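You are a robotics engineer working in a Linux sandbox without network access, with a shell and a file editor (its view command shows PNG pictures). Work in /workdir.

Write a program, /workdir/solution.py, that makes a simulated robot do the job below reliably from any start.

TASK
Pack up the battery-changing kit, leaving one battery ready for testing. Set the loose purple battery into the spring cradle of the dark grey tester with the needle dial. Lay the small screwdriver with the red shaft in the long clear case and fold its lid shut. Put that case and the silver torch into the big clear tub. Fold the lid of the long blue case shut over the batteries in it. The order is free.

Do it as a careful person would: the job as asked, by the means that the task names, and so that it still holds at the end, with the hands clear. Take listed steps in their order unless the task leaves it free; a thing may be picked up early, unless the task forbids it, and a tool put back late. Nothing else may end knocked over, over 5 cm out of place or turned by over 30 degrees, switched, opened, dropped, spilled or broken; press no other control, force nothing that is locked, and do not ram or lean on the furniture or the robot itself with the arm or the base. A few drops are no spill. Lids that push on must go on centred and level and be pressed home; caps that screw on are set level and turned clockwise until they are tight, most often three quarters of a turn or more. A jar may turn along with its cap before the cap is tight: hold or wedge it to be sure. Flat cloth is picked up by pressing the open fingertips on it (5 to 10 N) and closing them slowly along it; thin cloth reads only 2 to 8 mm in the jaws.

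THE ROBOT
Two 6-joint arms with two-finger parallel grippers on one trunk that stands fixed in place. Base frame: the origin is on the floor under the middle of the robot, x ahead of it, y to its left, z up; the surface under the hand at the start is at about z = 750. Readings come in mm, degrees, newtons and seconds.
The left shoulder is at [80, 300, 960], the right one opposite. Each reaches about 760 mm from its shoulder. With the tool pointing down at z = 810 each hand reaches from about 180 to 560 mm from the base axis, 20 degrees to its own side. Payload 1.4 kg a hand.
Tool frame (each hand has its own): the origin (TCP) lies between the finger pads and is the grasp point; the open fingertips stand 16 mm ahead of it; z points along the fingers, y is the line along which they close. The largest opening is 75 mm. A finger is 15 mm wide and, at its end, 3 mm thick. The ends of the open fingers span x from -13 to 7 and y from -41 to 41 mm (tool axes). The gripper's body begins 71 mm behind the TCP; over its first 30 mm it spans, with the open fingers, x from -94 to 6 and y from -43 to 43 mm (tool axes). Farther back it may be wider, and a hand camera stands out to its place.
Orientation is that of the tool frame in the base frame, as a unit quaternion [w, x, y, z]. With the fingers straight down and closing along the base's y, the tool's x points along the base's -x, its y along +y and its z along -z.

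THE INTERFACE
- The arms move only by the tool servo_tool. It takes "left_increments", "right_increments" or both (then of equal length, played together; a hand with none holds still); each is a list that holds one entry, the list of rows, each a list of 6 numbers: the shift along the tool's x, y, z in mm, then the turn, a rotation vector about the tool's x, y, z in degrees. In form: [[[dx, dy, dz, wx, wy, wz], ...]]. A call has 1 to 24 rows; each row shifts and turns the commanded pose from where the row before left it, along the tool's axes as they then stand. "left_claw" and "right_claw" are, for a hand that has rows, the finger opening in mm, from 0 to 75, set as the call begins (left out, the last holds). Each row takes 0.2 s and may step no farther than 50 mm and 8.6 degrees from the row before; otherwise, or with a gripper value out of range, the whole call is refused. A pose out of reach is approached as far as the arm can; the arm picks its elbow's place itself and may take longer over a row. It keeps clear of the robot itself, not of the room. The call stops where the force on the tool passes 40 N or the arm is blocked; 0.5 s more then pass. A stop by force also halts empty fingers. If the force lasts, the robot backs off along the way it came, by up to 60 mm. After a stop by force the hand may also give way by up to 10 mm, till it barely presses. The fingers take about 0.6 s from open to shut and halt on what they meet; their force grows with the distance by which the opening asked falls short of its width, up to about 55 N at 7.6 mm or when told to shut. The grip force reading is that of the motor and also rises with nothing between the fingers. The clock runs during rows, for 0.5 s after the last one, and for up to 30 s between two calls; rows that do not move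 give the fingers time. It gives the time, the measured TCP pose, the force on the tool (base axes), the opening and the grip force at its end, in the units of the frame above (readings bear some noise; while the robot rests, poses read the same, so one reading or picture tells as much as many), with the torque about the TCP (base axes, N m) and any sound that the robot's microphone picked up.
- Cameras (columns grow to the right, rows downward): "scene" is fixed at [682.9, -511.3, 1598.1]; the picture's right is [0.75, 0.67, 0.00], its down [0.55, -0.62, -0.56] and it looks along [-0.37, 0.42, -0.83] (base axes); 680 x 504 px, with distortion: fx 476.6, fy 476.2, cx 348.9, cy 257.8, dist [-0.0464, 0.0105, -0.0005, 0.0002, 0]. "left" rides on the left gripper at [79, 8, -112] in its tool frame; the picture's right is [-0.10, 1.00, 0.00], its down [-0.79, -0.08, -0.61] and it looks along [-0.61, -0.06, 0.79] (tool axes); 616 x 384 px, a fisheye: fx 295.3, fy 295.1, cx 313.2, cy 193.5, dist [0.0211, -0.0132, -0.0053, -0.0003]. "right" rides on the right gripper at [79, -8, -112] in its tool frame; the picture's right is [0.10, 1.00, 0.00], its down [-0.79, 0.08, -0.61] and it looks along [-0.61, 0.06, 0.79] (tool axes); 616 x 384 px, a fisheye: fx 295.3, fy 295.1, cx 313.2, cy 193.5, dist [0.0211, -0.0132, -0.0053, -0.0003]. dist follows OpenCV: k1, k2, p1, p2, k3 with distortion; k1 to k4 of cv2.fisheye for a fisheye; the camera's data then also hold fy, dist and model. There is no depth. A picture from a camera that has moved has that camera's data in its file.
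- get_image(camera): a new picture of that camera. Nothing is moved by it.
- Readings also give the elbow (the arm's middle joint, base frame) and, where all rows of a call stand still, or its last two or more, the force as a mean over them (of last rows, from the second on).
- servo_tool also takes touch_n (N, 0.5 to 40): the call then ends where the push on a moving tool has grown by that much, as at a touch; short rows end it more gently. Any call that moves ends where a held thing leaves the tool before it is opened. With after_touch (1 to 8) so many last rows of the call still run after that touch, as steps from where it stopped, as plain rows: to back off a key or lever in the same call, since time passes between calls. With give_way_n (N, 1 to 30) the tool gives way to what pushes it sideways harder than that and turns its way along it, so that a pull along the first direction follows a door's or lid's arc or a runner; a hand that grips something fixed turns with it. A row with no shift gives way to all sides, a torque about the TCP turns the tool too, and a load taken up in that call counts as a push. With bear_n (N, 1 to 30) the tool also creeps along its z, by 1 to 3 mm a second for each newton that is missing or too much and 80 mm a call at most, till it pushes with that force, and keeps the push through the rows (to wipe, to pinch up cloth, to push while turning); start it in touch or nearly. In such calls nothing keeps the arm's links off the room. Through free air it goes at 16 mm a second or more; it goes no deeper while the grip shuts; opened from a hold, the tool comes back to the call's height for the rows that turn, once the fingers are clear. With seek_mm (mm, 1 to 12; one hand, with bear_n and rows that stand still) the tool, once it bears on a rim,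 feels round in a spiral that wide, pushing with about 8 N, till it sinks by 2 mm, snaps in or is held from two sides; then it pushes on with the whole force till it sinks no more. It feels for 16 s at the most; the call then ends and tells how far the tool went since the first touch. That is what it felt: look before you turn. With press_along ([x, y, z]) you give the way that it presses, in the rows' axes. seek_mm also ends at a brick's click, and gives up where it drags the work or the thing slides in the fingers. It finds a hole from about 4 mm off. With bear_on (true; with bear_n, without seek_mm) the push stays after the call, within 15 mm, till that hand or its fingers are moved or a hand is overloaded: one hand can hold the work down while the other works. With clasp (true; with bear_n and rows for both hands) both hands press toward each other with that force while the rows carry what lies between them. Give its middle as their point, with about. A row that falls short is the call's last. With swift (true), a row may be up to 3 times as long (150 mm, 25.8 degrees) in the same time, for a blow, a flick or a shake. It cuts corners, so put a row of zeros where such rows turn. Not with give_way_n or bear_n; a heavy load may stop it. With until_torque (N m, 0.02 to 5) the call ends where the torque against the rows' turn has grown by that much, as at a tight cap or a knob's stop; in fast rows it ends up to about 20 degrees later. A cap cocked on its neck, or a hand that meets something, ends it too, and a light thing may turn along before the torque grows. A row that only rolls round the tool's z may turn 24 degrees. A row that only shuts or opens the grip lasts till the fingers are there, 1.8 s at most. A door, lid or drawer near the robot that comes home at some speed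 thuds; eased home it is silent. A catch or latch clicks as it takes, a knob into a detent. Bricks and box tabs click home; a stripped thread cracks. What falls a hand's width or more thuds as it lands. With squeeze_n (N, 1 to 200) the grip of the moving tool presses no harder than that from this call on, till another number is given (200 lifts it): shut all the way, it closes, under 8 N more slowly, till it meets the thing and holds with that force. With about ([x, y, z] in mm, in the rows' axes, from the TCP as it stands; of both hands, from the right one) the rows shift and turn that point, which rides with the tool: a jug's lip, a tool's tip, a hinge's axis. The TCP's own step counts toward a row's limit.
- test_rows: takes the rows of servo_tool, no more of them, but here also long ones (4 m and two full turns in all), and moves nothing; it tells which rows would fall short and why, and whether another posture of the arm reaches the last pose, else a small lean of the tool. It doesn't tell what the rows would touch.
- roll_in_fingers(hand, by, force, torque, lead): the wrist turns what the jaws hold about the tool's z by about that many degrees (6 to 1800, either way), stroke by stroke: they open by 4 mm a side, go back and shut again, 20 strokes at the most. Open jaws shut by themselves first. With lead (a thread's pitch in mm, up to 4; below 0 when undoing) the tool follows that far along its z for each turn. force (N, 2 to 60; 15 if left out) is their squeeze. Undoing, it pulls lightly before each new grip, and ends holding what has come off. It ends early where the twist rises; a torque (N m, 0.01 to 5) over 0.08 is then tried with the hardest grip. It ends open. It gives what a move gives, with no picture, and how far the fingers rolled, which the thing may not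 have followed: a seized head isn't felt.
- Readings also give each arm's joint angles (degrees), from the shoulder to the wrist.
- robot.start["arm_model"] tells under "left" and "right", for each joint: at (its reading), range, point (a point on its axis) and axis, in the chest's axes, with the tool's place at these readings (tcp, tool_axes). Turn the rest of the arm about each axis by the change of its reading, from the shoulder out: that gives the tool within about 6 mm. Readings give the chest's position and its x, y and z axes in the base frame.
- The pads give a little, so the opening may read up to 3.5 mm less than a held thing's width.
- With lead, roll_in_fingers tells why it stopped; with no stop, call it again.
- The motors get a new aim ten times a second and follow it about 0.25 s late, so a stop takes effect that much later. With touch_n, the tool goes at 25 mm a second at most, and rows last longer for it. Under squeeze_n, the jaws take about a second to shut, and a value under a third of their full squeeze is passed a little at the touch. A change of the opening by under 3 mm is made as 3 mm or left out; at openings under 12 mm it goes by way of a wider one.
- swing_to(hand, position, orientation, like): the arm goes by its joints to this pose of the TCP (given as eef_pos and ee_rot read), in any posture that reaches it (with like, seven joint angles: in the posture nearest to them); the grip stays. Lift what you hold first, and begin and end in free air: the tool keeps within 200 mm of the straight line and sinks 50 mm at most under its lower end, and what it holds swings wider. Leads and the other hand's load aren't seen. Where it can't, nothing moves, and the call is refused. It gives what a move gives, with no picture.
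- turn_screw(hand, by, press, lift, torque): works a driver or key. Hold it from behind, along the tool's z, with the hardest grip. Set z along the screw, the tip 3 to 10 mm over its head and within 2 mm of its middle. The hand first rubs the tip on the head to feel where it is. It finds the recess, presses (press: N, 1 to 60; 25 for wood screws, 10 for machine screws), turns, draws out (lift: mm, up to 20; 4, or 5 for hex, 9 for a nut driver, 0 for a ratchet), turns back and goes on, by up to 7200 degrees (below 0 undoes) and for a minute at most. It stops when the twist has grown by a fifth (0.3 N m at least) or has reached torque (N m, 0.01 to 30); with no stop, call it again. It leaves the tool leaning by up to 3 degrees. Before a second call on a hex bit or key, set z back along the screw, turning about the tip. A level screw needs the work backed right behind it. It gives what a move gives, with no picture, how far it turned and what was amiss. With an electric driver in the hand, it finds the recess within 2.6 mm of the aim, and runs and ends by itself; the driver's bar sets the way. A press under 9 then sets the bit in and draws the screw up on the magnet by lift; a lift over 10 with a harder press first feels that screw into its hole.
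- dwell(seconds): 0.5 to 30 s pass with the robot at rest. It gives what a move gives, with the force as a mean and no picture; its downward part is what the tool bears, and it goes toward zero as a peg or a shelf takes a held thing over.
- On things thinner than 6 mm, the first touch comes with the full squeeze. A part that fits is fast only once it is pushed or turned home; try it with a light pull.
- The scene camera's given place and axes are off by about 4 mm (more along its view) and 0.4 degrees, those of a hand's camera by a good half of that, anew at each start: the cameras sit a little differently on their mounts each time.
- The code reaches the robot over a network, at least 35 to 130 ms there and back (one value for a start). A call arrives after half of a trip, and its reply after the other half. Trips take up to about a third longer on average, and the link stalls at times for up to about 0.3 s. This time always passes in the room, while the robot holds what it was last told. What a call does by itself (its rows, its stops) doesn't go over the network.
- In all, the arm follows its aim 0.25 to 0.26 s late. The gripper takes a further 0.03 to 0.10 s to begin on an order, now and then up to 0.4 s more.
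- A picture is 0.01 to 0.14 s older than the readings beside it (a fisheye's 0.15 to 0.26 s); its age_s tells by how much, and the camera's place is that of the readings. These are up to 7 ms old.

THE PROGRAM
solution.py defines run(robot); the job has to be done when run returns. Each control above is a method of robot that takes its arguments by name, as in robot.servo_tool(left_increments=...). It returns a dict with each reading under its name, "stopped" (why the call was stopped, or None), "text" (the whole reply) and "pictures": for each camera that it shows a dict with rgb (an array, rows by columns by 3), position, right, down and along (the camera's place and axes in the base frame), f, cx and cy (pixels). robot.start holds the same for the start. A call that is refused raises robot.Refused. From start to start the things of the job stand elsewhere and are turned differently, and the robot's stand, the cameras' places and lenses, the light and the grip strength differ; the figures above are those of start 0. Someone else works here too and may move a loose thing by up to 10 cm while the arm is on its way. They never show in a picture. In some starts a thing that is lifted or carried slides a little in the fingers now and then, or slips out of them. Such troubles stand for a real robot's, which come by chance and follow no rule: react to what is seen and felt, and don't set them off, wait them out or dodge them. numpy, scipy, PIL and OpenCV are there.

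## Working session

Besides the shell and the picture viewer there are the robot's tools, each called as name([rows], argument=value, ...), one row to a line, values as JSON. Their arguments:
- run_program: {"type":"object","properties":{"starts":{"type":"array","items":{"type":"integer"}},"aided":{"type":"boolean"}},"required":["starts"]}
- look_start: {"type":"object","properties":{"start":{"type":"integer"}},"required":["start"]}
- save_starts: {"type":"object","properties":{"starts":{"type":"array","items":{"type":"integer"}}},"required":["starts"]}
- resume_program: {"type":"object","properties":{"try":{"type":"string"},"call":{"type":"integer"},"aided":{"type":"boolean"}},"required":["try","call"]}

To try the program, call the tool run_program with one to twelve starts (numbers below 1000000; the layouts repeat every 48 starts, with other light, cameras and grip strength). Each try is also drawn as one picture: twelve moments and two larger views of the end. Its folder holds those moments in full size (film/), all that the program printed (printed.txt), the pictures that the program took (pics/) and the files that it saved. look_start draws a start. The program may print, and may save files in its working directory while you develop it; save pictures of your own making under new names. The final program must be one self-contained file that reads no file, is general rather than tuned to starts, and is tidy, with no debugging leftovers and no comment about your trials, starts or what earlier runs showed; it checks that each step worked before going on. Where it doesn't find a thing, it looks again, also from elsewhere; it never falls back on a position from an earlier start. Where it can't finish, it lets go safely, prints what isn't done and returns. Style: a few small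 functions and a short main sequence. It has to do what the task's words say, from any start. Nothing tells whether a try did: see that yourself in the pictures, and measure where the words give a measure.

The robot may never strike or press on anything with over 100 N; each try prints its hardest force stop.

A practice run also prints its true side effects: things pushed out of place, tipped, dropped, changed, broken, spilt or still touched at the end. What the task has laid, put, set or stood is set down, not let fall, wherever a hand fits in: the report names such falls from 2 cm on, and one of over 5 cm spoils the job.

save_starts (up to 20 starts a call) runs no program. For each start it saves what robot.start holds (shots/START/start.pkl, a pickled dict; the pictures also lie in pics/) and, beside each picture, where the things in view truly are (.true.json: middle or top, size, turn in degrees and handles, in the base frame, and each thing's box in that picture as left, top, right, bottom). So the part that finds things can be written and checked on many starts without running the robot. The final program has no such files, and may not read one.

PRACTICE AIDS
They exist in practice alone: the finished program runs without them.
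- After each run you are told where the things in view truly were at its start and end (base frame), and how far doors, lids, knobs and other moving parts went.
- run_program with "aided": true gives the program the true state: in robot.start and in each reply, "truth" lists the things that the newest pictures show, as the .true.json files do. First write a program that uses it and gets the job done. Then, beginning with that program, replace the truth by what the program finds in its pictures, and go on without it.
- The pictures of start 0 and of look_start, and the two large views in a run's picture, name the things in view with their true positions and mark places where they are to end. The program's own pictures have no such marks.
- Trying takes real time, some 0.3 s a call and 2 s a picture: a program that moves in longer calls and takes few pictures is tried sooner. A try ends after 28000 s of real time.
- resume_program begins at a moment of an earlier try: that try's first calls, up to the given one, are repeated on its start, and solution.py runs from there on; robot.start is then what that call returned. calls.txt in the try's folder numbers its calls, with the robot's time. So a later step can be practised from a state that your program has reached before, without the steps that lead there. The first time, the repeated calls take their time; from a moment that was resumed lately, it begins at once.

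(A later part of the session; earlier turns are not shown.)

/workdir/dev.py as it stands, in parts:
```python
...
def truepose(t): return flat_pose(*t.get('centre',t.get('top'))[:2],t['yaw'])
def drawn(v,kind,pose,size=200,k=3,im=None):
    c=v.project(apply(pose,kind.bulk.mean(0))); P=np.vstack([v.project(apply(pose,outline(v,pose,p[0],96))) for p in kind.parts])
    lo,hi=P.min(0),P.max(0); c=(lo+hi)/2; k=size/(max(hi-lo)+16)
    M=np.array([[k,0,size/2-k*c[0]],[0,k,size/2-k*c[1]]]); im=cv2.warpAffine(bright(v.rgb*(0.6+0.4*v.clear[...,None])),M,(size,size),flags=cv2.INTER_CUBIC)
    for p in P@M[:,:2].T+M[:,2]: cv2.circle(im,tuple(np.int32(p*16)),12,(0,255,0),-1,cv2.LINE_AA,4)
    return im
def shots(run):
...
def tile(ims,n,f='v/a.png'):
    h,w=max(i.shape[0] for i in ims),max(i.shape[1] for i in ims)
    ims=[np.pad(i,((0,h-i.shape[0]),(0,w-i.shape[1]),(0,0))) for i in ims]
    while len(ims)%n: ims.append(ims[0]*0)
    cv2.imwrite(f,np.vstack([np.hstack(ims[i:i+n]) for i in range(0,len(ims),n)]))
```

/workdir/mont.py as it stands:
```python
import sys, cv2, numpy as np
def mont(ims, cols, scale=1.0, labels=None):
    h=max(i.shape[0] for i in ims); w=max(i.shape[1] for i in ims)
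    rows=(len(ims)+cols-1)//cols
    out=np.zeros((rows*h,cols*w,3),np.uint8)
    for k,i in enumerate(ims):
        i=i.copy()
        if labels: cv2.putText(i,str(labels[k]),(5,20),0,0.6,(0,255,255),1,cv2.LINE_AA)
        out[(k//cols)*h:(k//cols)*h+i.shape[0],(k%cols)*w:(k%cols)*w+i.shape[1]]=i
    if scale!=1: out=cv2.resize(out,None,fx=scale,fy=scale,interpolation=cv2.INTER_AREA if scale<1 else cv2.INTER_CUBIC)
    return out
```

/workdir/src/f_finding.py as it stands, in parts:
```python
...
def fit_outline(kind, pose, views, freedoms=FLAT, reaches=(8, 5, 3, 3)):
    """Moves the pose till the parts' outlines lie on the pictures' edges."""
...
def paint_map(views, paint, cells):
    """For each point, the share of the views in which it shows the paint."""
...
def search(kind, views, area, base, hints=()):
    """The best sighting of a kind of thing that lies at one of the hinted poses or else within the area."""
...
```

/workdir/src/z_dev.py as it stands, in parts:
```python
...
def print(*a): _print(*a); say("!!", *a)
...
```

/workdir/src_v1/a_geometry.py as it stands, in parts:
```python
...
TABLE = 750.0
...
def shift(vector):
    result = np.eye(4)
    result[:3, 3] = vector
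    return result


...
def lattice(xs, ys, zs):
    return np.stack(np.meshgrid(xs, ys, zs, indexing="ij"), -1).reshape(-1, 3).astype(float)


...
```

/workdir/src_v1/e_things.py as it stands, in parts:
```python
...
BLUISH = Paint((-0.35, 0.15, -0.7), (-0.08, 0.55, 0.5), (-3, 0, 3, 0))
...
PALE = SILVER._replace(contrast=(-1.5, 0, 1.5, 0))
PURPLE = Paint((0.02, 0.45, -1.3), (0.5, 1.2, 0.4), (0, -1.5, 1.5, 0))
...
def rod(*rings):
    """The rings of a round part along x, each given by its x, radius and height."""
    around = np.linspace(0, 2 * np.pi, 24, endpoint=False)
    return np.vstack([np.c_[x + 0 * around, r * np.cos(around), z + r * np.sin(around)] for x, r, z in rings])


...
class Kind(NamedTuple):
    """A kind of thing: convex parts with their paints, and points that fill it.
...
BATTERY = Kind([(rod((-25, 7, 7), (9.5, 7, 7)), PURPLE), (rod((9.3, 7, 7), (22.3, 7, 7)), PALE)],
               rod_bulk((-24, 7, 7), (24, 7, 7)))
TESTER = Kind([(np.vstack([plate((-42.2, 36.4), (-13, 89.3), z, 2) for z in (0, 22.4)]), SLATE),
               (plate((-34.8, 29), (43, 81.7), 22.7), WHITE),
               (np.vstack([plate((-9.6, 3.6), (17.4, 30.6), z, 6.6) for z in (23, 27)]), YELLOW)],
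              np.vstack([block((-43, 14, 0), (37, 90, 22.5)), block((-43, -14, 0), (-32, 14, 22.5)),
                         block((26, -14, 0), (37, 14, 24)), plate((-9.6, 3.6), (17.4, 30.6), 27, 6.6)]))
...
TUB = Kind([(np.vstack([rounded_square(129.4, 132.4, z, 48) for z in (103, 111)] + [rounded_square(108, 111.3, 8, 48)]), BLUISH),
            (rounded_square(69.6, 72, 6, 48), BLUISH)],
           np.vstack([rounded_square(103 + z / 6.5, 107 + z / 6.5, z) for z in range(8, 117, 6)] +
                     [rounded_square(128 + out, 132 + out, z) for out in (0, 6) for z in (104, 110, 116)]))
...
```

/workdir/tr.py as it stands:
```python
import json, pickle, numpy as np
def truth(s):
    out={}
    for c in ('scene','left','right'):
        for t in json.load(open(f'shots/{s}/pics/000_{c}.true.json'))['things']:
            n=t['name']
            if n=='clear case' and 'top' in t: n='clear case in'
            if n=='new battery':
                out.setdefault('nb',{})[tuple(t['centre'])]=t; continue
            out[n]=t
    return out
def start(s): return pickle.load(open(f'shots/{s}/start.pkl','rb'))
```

```bash
cd /workdir && cat > bl.sh <<'EOF'
# battery insertion part of a log
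awk '/approach .* tester holding battery/{f=1} f{print} /seat|!!/{if(f)exit}' runs/$1/log.txt | grep -v -E "scene|TUB|look [0-9]" | sed -E -e 's/\.0\b//g; s/ +/ /g; s/\[ /[/g; s/ lag \[[^]]*\]//; s/ own \[[^]]*\]//; s/ [0-9.]+s$//; s/\. / /g; s/\.\]/]/g; s/ t[0-9.]+ [lr] / /; s/ z \[[^]]*\] F/ F/; s/np.float64//g; s/([0-9]\.[0-9])[0-9]+/\1/g' | cut -c1-${W:-170}
EOF
bash bl.sh 015_start5; bash bl.sh 015_start9
```

```text
 approach left tester holding battery cost 4.6 goal (646 306.4 790.3) x [17.5 98.4 -2.8] z [42.1 -10 -90.2]
 #83 (632.1 311.2 916.2) F [7.6 -0.5 1.6] gap 12.9 31 battery>641,315,906,-87/33 | inhand [-7 3.2 -2.5] yaw 0 span 33/27
 #84 (635.5 308.2 917.2) F [-1.5 -1.3 1.3] gap 12.9 31.2 battery>644,313,908,-89/33 | inhand [-8.4 2.8 -1.7] yaw 1 span 33/28
 search ['TESTER'] (650.8 298.3 750) yaw -90.4 agree 0.9 moved [-0.3 -0.1 0 ]
 #87 (631 310.4 815.6) F [-1.8 -0.2 0.2] gap 12.9 31.7 battery>640,312,806,-90/33 | inhand [-5.3 3.8 -1.3] yaw 1 span 33/28
 search ['TESTER'] (650.6 298.5 750) yaw -90.7 agree 0.9 moved [-0.2 0.2 -0.4]
 #89 (630.5 311.7 813.3) F [1.2 -0.3 -0.7] gap 12.9 31.7 battery>639,311,802,-91/33 | inhand [-2.6 2.9 -2 ] yaw -0 span 33/28
 #90 (630.6 308.3 816.6) F [-1.6 0.4 -1.8] gap 12.9 31.4 battery>639,311,806,-90/33 | inhand [-6 2.6 -2.3] yaw 1 span 33/28
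 #91 (633.5 311.7 820) F [8.4 -0.3 -2.4] gap 12.9 31.1 battery>642,311,809,-90/33 | inhand [-2.6 2.9 -1.7] yaw 1 span 33/28
 settled [1.3 0.6 0.8 -0 -0.1 0 ]
 #92 (646.7 306.9 796.8) F [-10 0.6 0.9] gap 12.9 31.6 battery>656,310,787,-90/34 | inhand [-6.7 3.5 -2.1] yaw 0 span 34/28
 #93 (645.4 305.7 796.5) F [-5.2 0.5 1.3] gap 12.9 31.4 battery>654,308,786,-90/33 | inhand [-5.7 2.7 -2.2] yaw 1 span 33/28
 settled [-0.3 -0.2 0.1 -0 -0 0.1]
 #94 (643.8 308.4 787.9) F [-5.5 -0.6 1.5] gap 12.9 31 battery>653,308,778,-91/33 | inhand [-3.4 4.1 -1.2] yaw -0 span 33/28
 #95 (645.4 304.9 789.2) F [10.1 -0.6 -2.7] gap 12.9 31.3 inhand [-5.9 1.9 -3.9] yaw 1 span 34/28
 #96 (644.1 308 787.7) F [4.1 -0.6 -1.1] gap 12.9 31.1 inhand [-3.4 2.5 -1.4] yaw -0 span 33/28
 settled [-1.5 -0.2 -2.6 -0 0.5 -0.1]
 #97 (645.9 296.8 790.9) F [-1.3 0 -2.4] gap 12.9 31.2 battery>655,300,780,-90/32 | inhand [-6.5 3 -2.9] yaw 1 span 32/28
 #98 (649.5 301.7 785.5) F [-6.9 -2.3 2.2] gap 12.9 31.2 battery>659,296,777,-91/20 | tester>654,297,760,-88 | tester sprin>0.5 | battery test>689,301,764,-88/27 | inhand
 #99 (647.8 301.2 783.2) F [-0.3 -0.6 4.4] gap 12.9 31.5 battery>657,297,774,-90/19 | tester sprin>2 | inhand [-2.7 4 -1.2] yaw 0 span 19/15
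 pressed 4 [2.2 -1.9 2 -0.1 -0.4 0.5]
 #100 (648.6 300.1 785.1) F [5.7 -0.5 -0.6] gap 12.9 31.3 
 #101 (648.4 299.4 784.5) F [-1 0.7 0.4] gap 18.9 0.1 tester sprin>1.6
 #102 (631.1 315.4 802.5) F [4.8 0.6 -2.1] gap 18.9 0 battery>655,297,775,-90/20 | tester>652,299,760,-89
 search ['TESTER'] (648.7 296.2 750) yaw -90.3 agree 0.7 moved [-2 -2.3 0.4]
 #104 (633.5 321.9 800.6) F [-6.8 -0.5 1.6] gap 8.1 0.1 
 #105 (633.4 319 799.1) F [-3.2 0 1.1] gap 8.1 0.1 
 settled [0.2 -0.1 0.5 0.2 0.1 0.2]
 #106 (639.5 313.9 789.2) F [-11 0.1 2.2] gap 8.1 0.1 battery>659,296,774,-89/22 | tester>654,297,760,-89
 #107 (630 318.6 775.5) F [0.2 0.5 5.2] gap 8.1 0.3 battery>658,296,772,-90/26 | tester sprin>2 | battery test>691,300,764,-89/27
 pressed 6 [-8.6 3.3 -11.1 0.1 2.6 1.5]
 #108 (630.8 318.4 777.4) F [0.4 -0.4 0.3] gap 8.1 0.1 tester>657,297,760,-90 | battery test>693,300,764,-90/27
 #109 (633.8 320.3 795.1) F [-2.7 -0.8 -1.8] gap 8.1 0.1 
 #110 (631.7 300.9 798.1) F [6.8 1.7 -0.5] gap 8.1 0.2 
 #111 (636 304.2 802.8) F [6.8 1.3 -1.9] gap 8.1 0.1 
 #112 (634.5 301.4 799.2) F [6.3 1.3 -0.5] gap 8.1 0.1 
 settled [1.2 0.2 0.7 -0.1 -0.3 0.1]
 #113 (638.2 295.5 787.1) F [-7 -0.6 1 ] gap 8.1 0.1 
 #114 (630.9 300.2 774.6) F [0.6 0.3 5.8] gap 8.1 0.4 
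 pressed 6 [-7.7 2.1 -11.7 0.3 2.5 1.4]
 #115 (632.3 299.8 777.4) F [5.8 0.4 -0.4] gap 8.1 0 battery>660,296,771,-90/27
 #116 (633.5 302.7 795.2) F [2.5 0.6 -1.2] gap 8.1 0.1 
 #117 (631.8 309.1 916.1) F [0.4 0.4 -2 ] gap 74.7 0 
 search ['TESTER'] (654.4 294 750) yaw -90.5 agree 0.9 moved [5.7 -2.2 -0.2]
 search ['BATTERY'] (657.6 288.1 760) yaw -88.9 agree 0.7 moved [3.2 -4.9 1.6]
 seat [(-11.0), (-11.6)] [3.2 -4.9 0 0 0 1.6]
 approach left tester holding battery cost 4.5 goal (546.2 296.4 790.9) x [8.9 98.6 13.8] z [44.5 8.5 -89.1]
 #83 (530.6 292.7 912.5) F [3.9 -0.5 -0.3] gap 13 27.5 battery>539,293,899,-90/33 | inhand [-0.9 1.7 -2.7] yaw 1 span 33/28
 search ['TESTER'] (551.7 291.2 750) yaw -90.2 agree 0.9 moved [-0.2 0.5 -0.1]
 #86 (535.9 294.4 831.1) F [-1 0.7 7.1] gap 13 27.2 battery>545,293,819,-90/34 | tub>516,70,808,174/117 | inhand [0.4 2.6 -1.5] yaw -0 span 34/28
 search ['TESTER'] (551.8 291 750) yaw -90.2 agree 0.9 moved [0 -0.1 -0.1]
 #88 (536 294.5 832.2) F [-3 1.4 8.3] gap 13 27.2 inhand [-0.1 1.9 -2.5] yaw 0 span 34/28
 #89 (536.2 294.4 832.2) F [-2.8 2.3 8.2] gap 13 27.1 inhand [-0.2 1.8 -2.4] yaw 1 span 34/28
 #90 (536.3 294.5 832.1) F [-1.8 1.5 9.5] gap 13 27.1 inhand [-0.1 2.6 -2.9] yaw 1 span 34/28
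 #91 (536.5 294.5 832.1) F [-2.4 0.9 9.1] gap 13 27 inhand [-0.1 2.4 -2.7] yaw 1 span 34/28
 settled [4.7 0.6 12.8 -0.1 -1.8 0 ]
 #92 (565.6 303 822.2) F [-4.4 3 9 ] gap 13 27.4 battery>576,303,811,-88/34 | tub>513,66,829,162/181 | inhand [-1 3.2 -1.9] yaw -0 span 34/28
 #93 (564.2 304.2 822.3) F [1.8 4.6 10.2] gap 13 27.2 inhand [-0.2 2.9 -2.8] yaw 0 span 33/28
 #94 (565 303.5 822.1) F [2.3 3.7 9.2] gap 13 27.6 tub>513,66,831,162/186 | inhand [-1 3 -3] yaw 0 span 33/28
 #95 (565.2 302.7 822.1) F [1.1 3.5 7.5] gap 13 27 inhand [-0.9 2.9 -2.8] yaw 0 span 33/28
 #96 (565.2 301.9 822.5) F [0.3 3.1 9 ] gap 13 27.1 tub>513,64,831,162/186 | inhand [-0.6 2.7 -3.1] yaw 0 span 33/28
 settled [19.1 5.1 25.6 -0.4 -5.4 1 ]
 #97 (567.1 301.2 820.3) F [0.9 3.8 10.1] gap 13 27.3 battery>578,301,809,-87/34 | tub>513,63,834,161/194 | inhand [-0.7 3.3 -2.2] yaw 1 span 34/28
 #98 (566.4 301.4 819.9) F [-3 4.9 11.7] gap 13 27 inhand [-0.3 3.6 -2.9] yaw 0 span 33/27
 #99 (566.5 301.4 820.1) F [-2.3 4.3 10.1] gap 13 27.1 inhand [-0.2 3.4 -3.1] yaw 0 span 33/28
 settled [20.4 4.6 29.2 -0.7 -6 1 ]
 #100 (565.2 298.6 821.6) F [-4.1 5 10.3] gap 13 27.5 battery>576,299,810,-86/34 | tub>515,60,833,162/192 | inhand [-0.8 3 -2.5] yaw 1 span 34/28
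 #101 (550.6 291.1 791.6) F [-0.1 -0.8 2.2] gap 13 27.1 battery>559,283,780,-91/21 | tub>516,44,809,166/117 | inhand [3 1.7 -1.8] yaw -1 span 21/16
 #102 (550.6 290 789.8) F [-3.8 -0.3 7 ] gap 13 27.5 inhand [1.9 3 -1.6] yaw -1 span 22/16
 pressed 4 [4.6 -2.4 8.4 -1.2 -1.6 0.2]
 #103 (552.1 290.5 790.5) F [-4 0 0.8] gap 13 27 battery>561,284,779,-91/22
 #104 (551.9 289.7 790.2) F [-0.6 -0.1 0.1] gap 18.9 0 battery>562,285,775,-82/31 | tester>556,292,760,-90 | battery test>592,295,764,-90/27
 #105 (532 301.6 807.7) F [3.8 -2 -1.3] gap 18.9 0 
 search ['TESTER'] (554 291.6 750) yaw -91.3 agree 0.8 moved [2.2 0.6 -1.1]
 #107 (535.7 309.9 796.1) F [-4.7 -0.4 1.2] gap 9.9 0 
 #108 (538.6 307.3 798.5) F [0.2 -0.4 -1.6] gap 9.9 0.1 
 settled [0.5 -0 -1.3 -0.1 -0.2 -0.1]
 #109 (543.7 307 785.4) F [-3.2 0.7 2.9] gap 9.9 0.1 
 #110 (541.5 307.9 783.7) F [-0.9 1 7.9] gap 9.9 0.8 
 pressed 6 [-2.6 2.6 -3.2 -0.3 0.6 1.1]
 #111 (543.6 309.2 785) F [-2.4 0.6 0.6] gap 9.9 0.5 
 #112 (539.5 309.7 798.2) F [4.4 0 -1.4] gap 9.9 0 
 #113 (535.8 289.6 797.1) F [4.3 1.3 -1.3] gap 9.9 0.1 
 #114 (538 291.8 799.7) F [3.1 0.8 -1.1] gap 9.9 0 
 settled [0.4 0 0.5 0 -0.3 0.1]
 #115 (544.1 288.1 787.7) F [-4.4 0.8 2.3] gap 9.9 0 battery>564,285,774,-81/32 | tester>559,291,760,-90 | battery test>595,294,764,-90/27
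 #116 (543.2 289.5 786.9) F [-1.2 0 8.1] gap 9.9 0.7 
 pressed 6 [-0.5 2.1 -0 -0.3 0.1 0.8]
 #117 (545.2 290 788.5) F [0.1 0.8 -1 ] gap 9.9 0.3 
 #118 (538.9 291.7 797.3) F [6.7 0.1 -2.6] gap 9.9 0 
 #119 (529.7 293.2 914.8) F [-0.1 -0.2 -2.5] gap 74.7 0 
 search ['TESTER'] (557.9 289.9 750) yaw -90.1 agree 0.9 moved [3.9 -1.7 1.3]
 search ['BATTERY'] (566.3 277.7 760) yaw -77.8 agree 0.8 moved [8.4 -11.1 12.3]
 seat [(-3.1), (-0.0)] [8.4 -11.1 0 0 0 12.3]
```

```bash
cd /workdir && for n in 2 3 5 6 7 9 12 13 14; do echo "-- $n $(ls runs/015_start$n | grep -c shots) $(sed -n 1,25p runs/015_start$n/log.txt | grep search | sed -E 's/ +search \[.([A-Z]{3})[A-Z_]*.\] \(([0-9.-]+) ([0-9.-]+) [0-9.]+\) yaw ([0-9.-]+) agree ([0-9.]+).*/\1 \2 \3 \5;/' | tr '\n' ' ')"; done; for n in 5 6 9 14; do grep -B4 "seat" runs/015_start$n/log.txt | grep look | cut -c1-30; done; ls runs/015_start7/pics | head -5;  ls runs/015_start7/pics | wc -l
```

```text
-- 2 0 SCR 367.3 186.2 0.96; TOR 310.8 -154.1 0.65; BAT 593.0 222.5 0.79; CLE 483.1 264.8 0.72; BLU 487.2 -375.0 0.73; TES 650.4 113.5 0.98; TUB 547.4 -76.4 0.26; 
-- 3 0 SCR 265.1 173.1 0.94; TOR 293.2 -284.1 0.78; BAT 479.9 117.3 0.71; CLE 391.7 211.7 0.75; BLU 442.0 -404.3 0.74; TES 606.5 84.6 0.96; TUB 467.3 -160.8 0.27; 
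-- 5 1 SCR 336.9 354.9 0.96; TOR 323.8 41.8 0.66; BAT 553.9 413.1 0.80; CLE 488.6 327.0 0.85; BLU 485.1 -189.5 0.85; TES 651.1 298.4 0.94; TUB 563.6 50.3 0.27; 
-- 6 1 SCR 259.5 118.6 0.93; TOR 282.4 -203.6 0.78; BAT 585.9 212.1 0.82; CLE 373.2 153.9 0.71; BLU 432.9 -437.9 0.78; TES 597.2 49.6 0.96; TUB 525.9 -153.2 0.69; 
-- 7 0 SCR 289.3 145.0 0.97; TOR 276.5 -143.2 0.59; BAT 625.4 301.1 0.77; CLE 451.4 271.9 0.85; BLU 435.7 -305.5 0.79; TES 599.8 182.8 0.93; TUB 475.7 17.1 0.28; 
-- 9 1 SCR 237.5 347.4 0.97; TOR 209.2 109.3 0.71; BAT 515.6 386.8 0.80; CLE 365.8 349.4 0.90; BLU 388.3 -197.3 0.71; TES 551.9 290.7 0.89; TUB 473.9 43.0 0.22; 
-- 12 0 SCR 286.8 278.4 0.99; TOR 295.2 -103.4 0.75; BAT 459.7 373.2 0.88; CLE 469.6 207.1 0.89; BLU 443.8 -297.8 0.70; TES 608.9 191.5 0.99; TUB 512.5 9.0 0.27; 
-- 13 0 SCR 375.2 -56.6 0.96; TOR 364.6 -230.3 0.56; BAT 610.6 287.5 0.84; CLE 434.4 130.7 0.79; BLU 451.6 -443.3 0.77; TES 614.0 45.9 0.89; TUB 531.1 -122.2 0.25; 
-- 14 1 SCR 295.6 8.9 0.97; TOR 296.4 -285.6 0.77; BAT 573.0 228.7 0.76; CLE 440.1 121.8 0.74; BLU 431.6 -427.6 0.75; TES 597.8 58.4 0.94; TUB 539.4 -151.2 0.75; 
   look 33 (#118) own [0.19, 0
   look 39 (#148) own [0.1, 0.
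   look 33 (#120) own [-0.27, 
   look 33 (#119) own [0.33, 0
000_left.json
000_left.png
000_right.json
000_right.png
000_scene.json
142
```

```bash
cd /workdir && cat > t38.py <<'EOF'
from dev import *
ims=[]
for n in (5,9,6):
    get,S=shots('runs/015_start%d'%n); V=[get(i) for i in range(11)]
    # poses after calibration
    T=truth(n)['clear plastic tub']; c=T['centre']
    xs,ys=np.arange(c[0]-220,c[0]+220,1.5),np.arange(c[1]-220,c[1]+220,1.5)
    for z in (6,74,107):
        m=paint_map(V,BLUISH,lattice(xs,ys,[TABLE+z]).reshape(len(xs),-1,3)); ims.append(np.uint8(np.dstack([m*255]*3)))
    ims.append(cv2.resize(drawn(V[10],TUB,truepose(T),294),(294,294)))
tile(ims,4)
EOF
python3 t38.py
```

```text
(no output)
```

View /workdir/v/a.png

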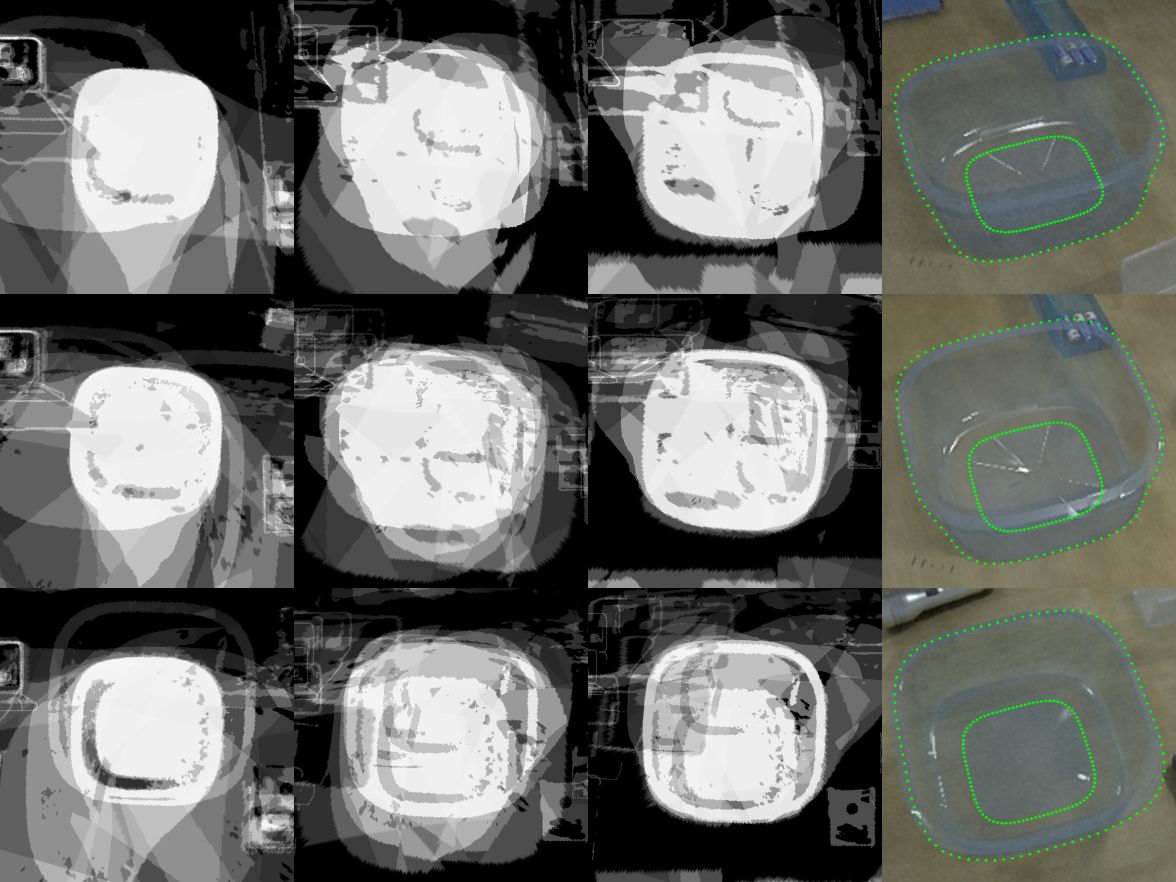

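```bash
cd /workdir && cat > t39.py <<'EOF'
from dev import *
ims=[]
SEAT=Kind([(rod((-25, 7, 7), (9.5, 7, 7)), PURPLE), (rod((9.3, 7, 7), (22.3, 7, 7)), PALE)],BATTERY.bulk)
for n,ii in ((14,(32,33)),(5,(32,33)),(6,(38,39)),(9,(32,33))):
    get,S=shots('runs/015_start%d'%n)
    for i in ii:
        v=get(i); T=fit_outline(TESTER,S[i]['things']['tester'],[v]).pose; P=T@shift([1,0,10])
        ims.append(drawn(v,SEAT,P,290))
tile(ims,4)
EOF
python3 t39.py
```

```text
(no output)
```

View /workdir/v/a.png

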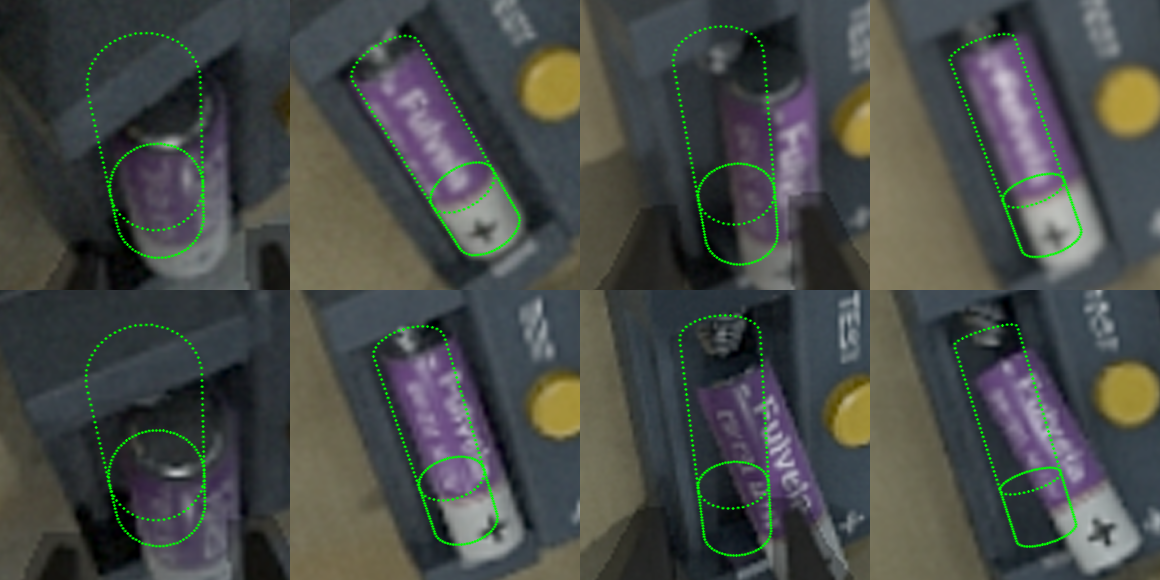

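```bash
cd /workdir && sed -i 's/s\/np.float64\/\/g;/s\/np.float64\/\/g; s\/ | battery test[^|]*\/\/; s\/ | test button[^|]*\/\/; s\/ gap [0-9.]+ [0-9.]+ \/ \/; s\/ span [0-9/]+\/\/;/; s#span \[0-9/\]+#span [0-9\\/]+#' bl.sh; for n in 2 6 14; do bash bl.sh 015_start$n | awk 'NR==1||/TESTER/&&!t++{print;next} {a[++n]=$0} END{s=0; for(i=1;i<=n;i++){ if(a[i]~/pressed 4|!!/&&!s) s=i}; for(i=s-5;i<=s+3&&i<=n;i++) print a[i]; for(i=s+4;i<=n;i++) if(a[i]~/pressed|battery>/) print a[i]}'; done
```

```text
 approach left tester holding battery cost 7.1 goal (640.6 113.4 791.3) x [11.5 -88.6 -45 ] z [57.5 42.8 -69.7]
 search ['TESTER'] (650.2 112.1 750) yaw -89.6 agree 0.9 moved [-0.2 -1.4 0.2]
 #106 (646.8 107.7 803.3) F [0.1 -1 4.4] gap 11.8 28.8 inhand [8.1 5.4 -1.1] yaw 1 span 30/27
 #107 (646.5 107.1 803.3) F [-1 -0.6 4.8] gap 11.8 28.7 inhand [7.5 5.5 -1.3] yaw 1 span 30/27
 settled [6.1 -5.1 12 -1.6 -1.8 -0.2]
 #108 (645.6 99 803.7) F [-2.1 3 3.1] gap 11.8 29.2 battery>662,100,791,-87/31 | tub>584,-111,808,85/116 | inhand [3.8 5.5 -3.1] yaw 2 span 31/27
 #109 (643.5 110.2 788.2) F [-0.2 -0.5 -0.3] gap 0 45.3 stopped in row 8 (left hand): the held thing left the tool; the commanded pose is now the measured one | battery>6
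!! load_battery: the battery slipped out of the fingers
 approach left tester holding battery cost 8.2 goal (594.6 61.5 789.2) x [22.8 90 -37.2] z [23.7 -42.2 -87.5]
 search ['TESTER'] (596.9 50.1 750) yaw -90.7 agree 0.9 moved [-0.3 0.5 -0 ]
 #126 (595.5 64.1 789.6) F [-1.3 0.1 1.6] gap 12.9 30.5 battery>605,57,780,-91/32 | inhand [-0.3 6.7 -1.4] yaw -1 span 32/28
 settled [0.3 -0.1 0.4 0.2 -0.1 0.2]
 #127 (591.2 53 786) F [-7.6 4.3 -0.1] gap 12.9 30.2 battery>602,49,777,-91/32 | inhand [-3.6 7.9 -2.2] yaw 0 span 32/28
 #128 (597.2 57 784.6) F [-1.6 -0.1 1.6] gap 12.9 30.3 battery>606,44,777,-92/18 | tester>604,45,760,-88 | tester sprin>0.7 | battery test>640,49,764,-88/27 | inhand [2.6
 #129 (595.6 57.6 779.8) F [2.5 -0.4 6.3] gap 12.9 30.4 battery>605,46,775,-91/18 | tester>604,47,760,-89 | tester sprin>1.8 | inhand [1.4 7.3 0.4] yaw -1 span 18/14
 pressed 4 [1.3 -0.9 1.2 0.2 -0.6 0.4]
 #130 (596.3 57.1 783.2) F [-1.8 -0.6 -0.2] gap 12.9 30.1 
 #131 (597.6 57.2 783.5) F [3 -1.2 0.1] gap 19 0 battery>607,46,775,-90/18
 #132 (586.7 81.6 799.2) F [5.6 -1 -1.3] gap 19 0 battery>603,49,775,-91/19 | tester>602,51,760,-90 | battery test>638,53,764,-90/27
 #137 (590.8 77.5 789.7) F [-2.1 1.9 1.3] gap 8.7 0.1 battery>605,47,774,-89/20 | tester>603,47,760,-89 | battery test>639,51,764,-89/27
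 #138 (590.7 83.9 783.4) F [0.1 0.4 6.4] gap 8.7 0 battery>604,47,772,-89/24
 pressed 6 [0.5 4 -3.1 1.2 0.4 1.3]
 #140 (584.4 88.6 792.5) F [6 -2.3 -2.6] gap 8.7 0.2 battery>599,49,772,-90/24 | tester>597,50,760,-90 | battery test>633,53,764,-90/27
 #143 (590.4 59.9 790.6) F [-6.8 1.9 2.5] gap 8.7 0.1 battery>603,45,772,-88/25 | tester>602,45,760,-88 | battery test>638,49,764,-88/27
 pressed 6 [1.3 6.2 -1.4 1.2 0.7 1.6]
 #145 (591.9 65.1 789) F [-3.3 0.4 1.3] gap 7.3 0.6 battery>606,44,771,-87/24 | tester>604,44,760,-88 | battery test>640,48,764,-88/27
 approach left tester holding battery cost 7.4 goal (592.5 69.3 788.5) x [40.3 87 -28.5] z [43.2 -45.5 -77.9]
 search ['TESTER'] (597.5 58.6 750) yaw -91.1 agree 0.9 moved [-0.3 0.2 -0.4]
 #94 (592.2 68.5 789.3) F [-1.7 0.5 2.5] gap 12.9 26.4 battery>606,69,782,-90/34 | inhand [-7.2 6.9 -4.7] yaw 1 span 34/28
 settled [0.7 0.2 1.6 -0.1 -0.2 -0.1]
 #95 (589.9 61 786.7) F [-5.4 3.7 -0.2] gap 12.9 26.4 battery>604,63,778,-90/34 | inhand [-8.2 6.2 -6.3] yaw 1 span 34/28
 #96 (596.1 64.2 783.3) F [-1.5 -0.4 2.2] gap 12.9 26 battery>608,59,777,-91/20 | tester>606,60,760,-89 | tester sprin>0.3 | battery test>642,63,764,-89/27 | inhand [-3.9
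 #97 (590.2 65.9 775.2) F [-2 1.1 5.3] gap 12.9 26.5 battery>604,62,771,-89/19 | tester>604,62,760,-90 | tester sprin>2.9 | battery test>640,65,764,-90/27 | inhand [-4.9 
 pressed 4 [-2.2 0.7 -4.7 0.1 1.2 1 ]
 #98 (590.6 65.5 777.9) F [-3.6 2.4 0.4] gap 12.9 26.1 
 #99 (594.7 65.1 781) F [-2.1 0.1 0.4] gap 19 0 battery>608,62,771,-89/19 | tester>607,62,760,-89 | battery test>643,65,764,-89/27
 #100 (577.5 88.5 796.2) F [4.2 -1.6 -2.1] gap 19 0 battery>600,67,771,-92/19 | tester>599,67,760,-92 | battery test>636,68,764,-92/27
 #107 (583.5 90.7 785) F [-4.1 1.9 2 ] gap 8 0.4 battery>603,64,771,-91/19 | tester>602,64,760,-91 | battery test>638,66,764,-91/27
 pressed 6 [0.2 1.7 -2.2 -0.4 1.1 1.5]
 #114 (582.5 72.6 785) F [-4.4 3 3.3] gap 8 0.2 battery>605,62,770,-91/20 | tester>604,62,760,-91 | battery test>640,64,764,-91/27
 #115 (579.5 76 779) F [-0.6 0.2 7.4] gap 8.4 0.9 battery>604,62,767,-91/20
 pressed 6 [-3.2 1.7 -4.7 -0.2 1.7 1.4]sed: -e expression #1, char 145: unknown option to 's'
```

```bash
cd /workdir && cl() { sed -E -e 's/\.0\b//g; s/ +/ /g; s/\[ /[/g; s/ lag \[[^]]*\]//; s/ own \[[^]]*\]//; s/ [0-9.]+s$//; s/\. / /g; s/\.\]/]/g; s/ z \[[^]]*\] F/ F/; s/ \| screwdriver[^|]*//; s/ \| case lid[^|]*//' | cut -c1-170; }; awk '/== stow_case/{f=1} f' runs/015_start14/log.txt | grep -B9 -E "!!" | grep -v scene | cl; echo; awk '/== stow_torch/{f=1} f' runs/015_start9/log.txt | grep -v scene | cl | cut -c1-250 | head -30
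```

```text
 approach left clear case holding None cost 0 goal (427.7 98.9 772) x [42.8 90.4 0 ] z [0 0 -100]
 #120 t302.6 l (426 98.7 906.8) F [-3.5 2.8 -0.5] gap 74.9 0 
 look 34 (#121) matches 232
 search ['TUB'] (542.3 -147.9 750) yaw -178.7 agree 0.77 moved [3 3.3 -0.2]
 search ['CLEAR_SHUT'] (437.6 121.9 750) yaw -116 agree 0.80 moved [-1.3 -0.5 -0.7]
 #123 t306.8 l (425.1 98.9 802.6) F [2.9 -0.5 1.4] gap 74.9 0 
 look 36 (#124) matches 135
 search ['CLEAR_SHUT'] (438.2 121.9 750) yaw 63.8 agree 0.78 moved [0.6 -0 179.8]
!! stow_case: the clear case has been moved
--
 settled [-0.5 0.5 -0.1 0.2 0.1 -0 ]
 #177 t455.6 r (293.9 -302.4 770.6) F [-0.2 0.1 4.6] gap 46 0.6 
 #178 t456.6 r (293.7 -303.2 770.7) F [1.5 -0.1 3 ] gap 46 0.5 
 #179 t457.6 r (292.7 -301.8 770) F [1.9 0.2 1.4] gap 46 0.6 
 #180 t458.5 r (292.6 -301.7 770) F [0 -0.8 2.6] gap 46 0.3 torch>345,-203,772,70/44
 #181 t459.6 r (292.3 -302.9 770.1) F [-2.3 0.1 2 ] gap 46 0.3 
 settled [1 -1.7 0.1 -0.4 -0.2 -0.3]
 #182 t462.2 r (289.7 -301.3 769.3) F [-1.4 0.1 1.2] gap 0 7.6 torch>342,-197,772,60/44
 #183 t463.3 r (289.6 -300.3 769.1) F [-1.2 0.3 0.7] gap 45.6 0 
!! stow_torch: the jaws missed the torch

== stow_torch t 398.2 call 154
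 approach left torch holding None cost 1 goal (209.1 129.3 770.5) x [-3.3 99.9 0 ] z [-20.8 -0.7 -97.8]
 #155 t404.7 l (216 128.9 910.8) F [2.8 -1.4 0.3] gap 75 0 
 #156 t406.4 l (215.9 128.9 910.8) F [1.7 -1.5 -0.4] gap 75 0.1 
 look 43 (#157) matches 152
 search ['TUB'] (513.2 45 750) yaw -14.3 agree 0.69 moved [-2 -0.8 -0.8]
 search ['TORCH'] (207 106.2 750) yaw -89.3 agree 0.52 moved [-2.1 -3.2 -1.2]
 #159 t410.3 l (212.7 126.1 800.5) F [0.5 -0.6 0.9] gap 45.9 0 torch>222,22,772,-87/44
 look 45 (#160) matches 105
 search ['TORCH'] (207.4 107.6 750) yaw -89.4 agree 0.29 moved [0.4 1.4 -0 ]
!! stow_torch: the torch is not to be seen where it was
 #161 t413.8 l (215.1 131.1 909.7) F [-0.8 0.5 -2.3] gap 45.9 0 
 #162 t417.2 l (224 28.3 958.5) F [-2.1 3.1 -1 ] gap 75 0.1 
 look 46 (#163) matches 520
 #164 t420.9 l (247.3 272 967.9) F [2.6 -1.1 0.8] gap 75 0.1 
 look 47 (#165) matches 457
 search ['TORCH'] (218.9 21.3 750) yaw -87 agree 0.74 moved [11.9 -84.8 2.4]
 approach left torch holding None cost 0.6 goal (217.8 41.3 770) x [-5.3 99.9 0 ] z [0 0 -100]
 #167 t457.4 l (214.7 40.8 904.3) F [-0.5 2.4 -0.1] gap 75 0 
 look 49 (#168) matches 149
 search ['TUB'] (512.8 44.4 750) yaw -13.5 agree 0.69 moved [-2.4 -1.4 -0.1]
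 search ['TORCH'] (218.4 18.8 750) yaw -87.9 agree 0.73 moved [-0.5 -2.5 -0.9]
 #170 t461 l (215.9 41.4 806.3) F [-2.5 2.1 1.3] gap 45.6 0.1 left hand out of reach, approached as far as the arm can: row 6 (row 6: the arm would meet the robot's body;
!! stow_torch: the left arm stopped: a pose is out of reach
 approach left torch holding None cost 0.6 goal (217.7 38.8 770) x [-3.8 99.9 0 ] z [0 0 -100]
 #171 t463.8 l (216.7 41.5 900.8) F [0 -0.6 -2.7] gap 45.6 0 
 #172 t465.6 l (216.9 38.2 906.4) F [1.4 0.1 -1.8] gap 74.7 0.1 
 look 51 (#173) matches 158
 search ['TUB'] (512.9 44.6 750) yaw -13.4 agree 0.69 moved [-2.4 -1.2 0.1]
 search ['TORCH'] (218.9 20.8 750) yaw -87.7 agree 0.74 moved [0.5 1.9 0.2]
```

```bash
cd /workdir && cat > t40.py <<'EOF'
import re,sys,glob,numpy as np
np.set_printoptions(precision=1,suppress=True,linewidth=200)
for f in sorted(glob.glob('runs/%s_*/log.txt'%sys.argv[1])):
    cur=[];name=None;out=[]
    for l in list(open(f))+['gap 75 ']:
        m=re.search(r'holding (\w+)',l)
        if m and m[1]!='None': name=m[1]
        m=re.search(r'gap ([\d.]+) .*inhand \[([^\]]*)\] yaw (-?\d+) span (\d+)/(\d+)',l)
        if m: cur.append([*map(float,m[2].split()),float(m[3]),int(m[4])-int(m[5]),float(m[1])])
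        elif 'gap' in l and cur:
            a=np.array(cur); cur=[]
            out.append('%s z %s tilt %s gap %.1f>%.1f'%(name[:3] if name else '?',' '.join('%d'%round(v) for v in a[[0,1,len(a)//2,-2],2]) if len(a)>2 else a[:,2],' '.join('%d'%v for v in a[[0,len(a)//2,-1],4]),a[0,5],a[-1,5]))
    print(f.split('/')[1][4:],' | '.join(out))
EOF
python3 t40.py 015; grep -h -o -E "(torch|tub|case|screwdriver|blue case)>[^ ]*" runs/015_start7/log.txt | tail -3
```

```text
start10 
start11 
start12 scr z 1 2 0 0 tilt 2 4 4 gap 12.9>12.9 | bat z 0 2 2 1 tilt 1 6 6 gap 12.9>12.9
start13 scr z 0 2 2 2 tilt 1 4 3 gap 13.1>13.1
start14 scr z 0 -2 0 0 tilt 1 4 4 gap 12.9>12.9 | bat z -1 -6 -5 -3 tilt 3 6 4 gap 12.9>12.9 | cle z -1 0 0 0 tilt -7 -7 -7 gap 67.6>67.6 | cle z -2 -1 -2 -2 tilt -8 -7 -7 gap 67.6>67.6 | tor z -1 1 2 3 tilt 2 15 16 gap 28.9>28.5
start2 scr z 0 0 0 0 tilt 2 4 4 gap 12.9>12.9 | bat z -5 -2 -1 -3 tilt 5 3 18 gap 11.8>0.0
start3 scr z 0 2 1 2 tilt 1 8 7 gap 13.0>13.0
start5 scr z 1 3 2 2 tilt 1 4 4 gap 12.9>12.9 | bat z -1 -2 -2 -1 tilt 1 6 4 gap 12.9>12.9
start6 scr z 0 0 -2 0 tilt 2 4 4 gap 13.2>12.9 | bat z -2 -1 0 -1 tilt 0 3 2 gap 12.9>12.9 | bat z -2 -1 -2 -2 tilt 4 3 4 gap 12.9>12.9 | cle z 0 1 1 0 tilt -7 -7 -7 gap 67.5>67.5 | cle z -1 -3 -2 -2 tilt -7 -8 -7 gap 67.5>67.5 | tor z 0 1 0 1 tilt 2 9 9 gap 29.7>29.4
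start7 scr z 0 1 1 0 tilt 2 4 3 gap 12.9>12.9 | bat z 0 -1 -3 -3 tilt 1 6 4 gap 12.9>12.9
start8 
start9 scr z 1 1 1 1 tilt 1 3 4 gap 13.0>13.0 | bat z -1 -3 -3 -2 tilt 0 5 6 gap 13.0>13.0 | cle z 0 0 0 0 tilt -9 -7 -7 gap 67.6>67.6
case>457,275,759,178/19
tub>511,-20,808,-180/116
tub>511,-18,808,180/116
```

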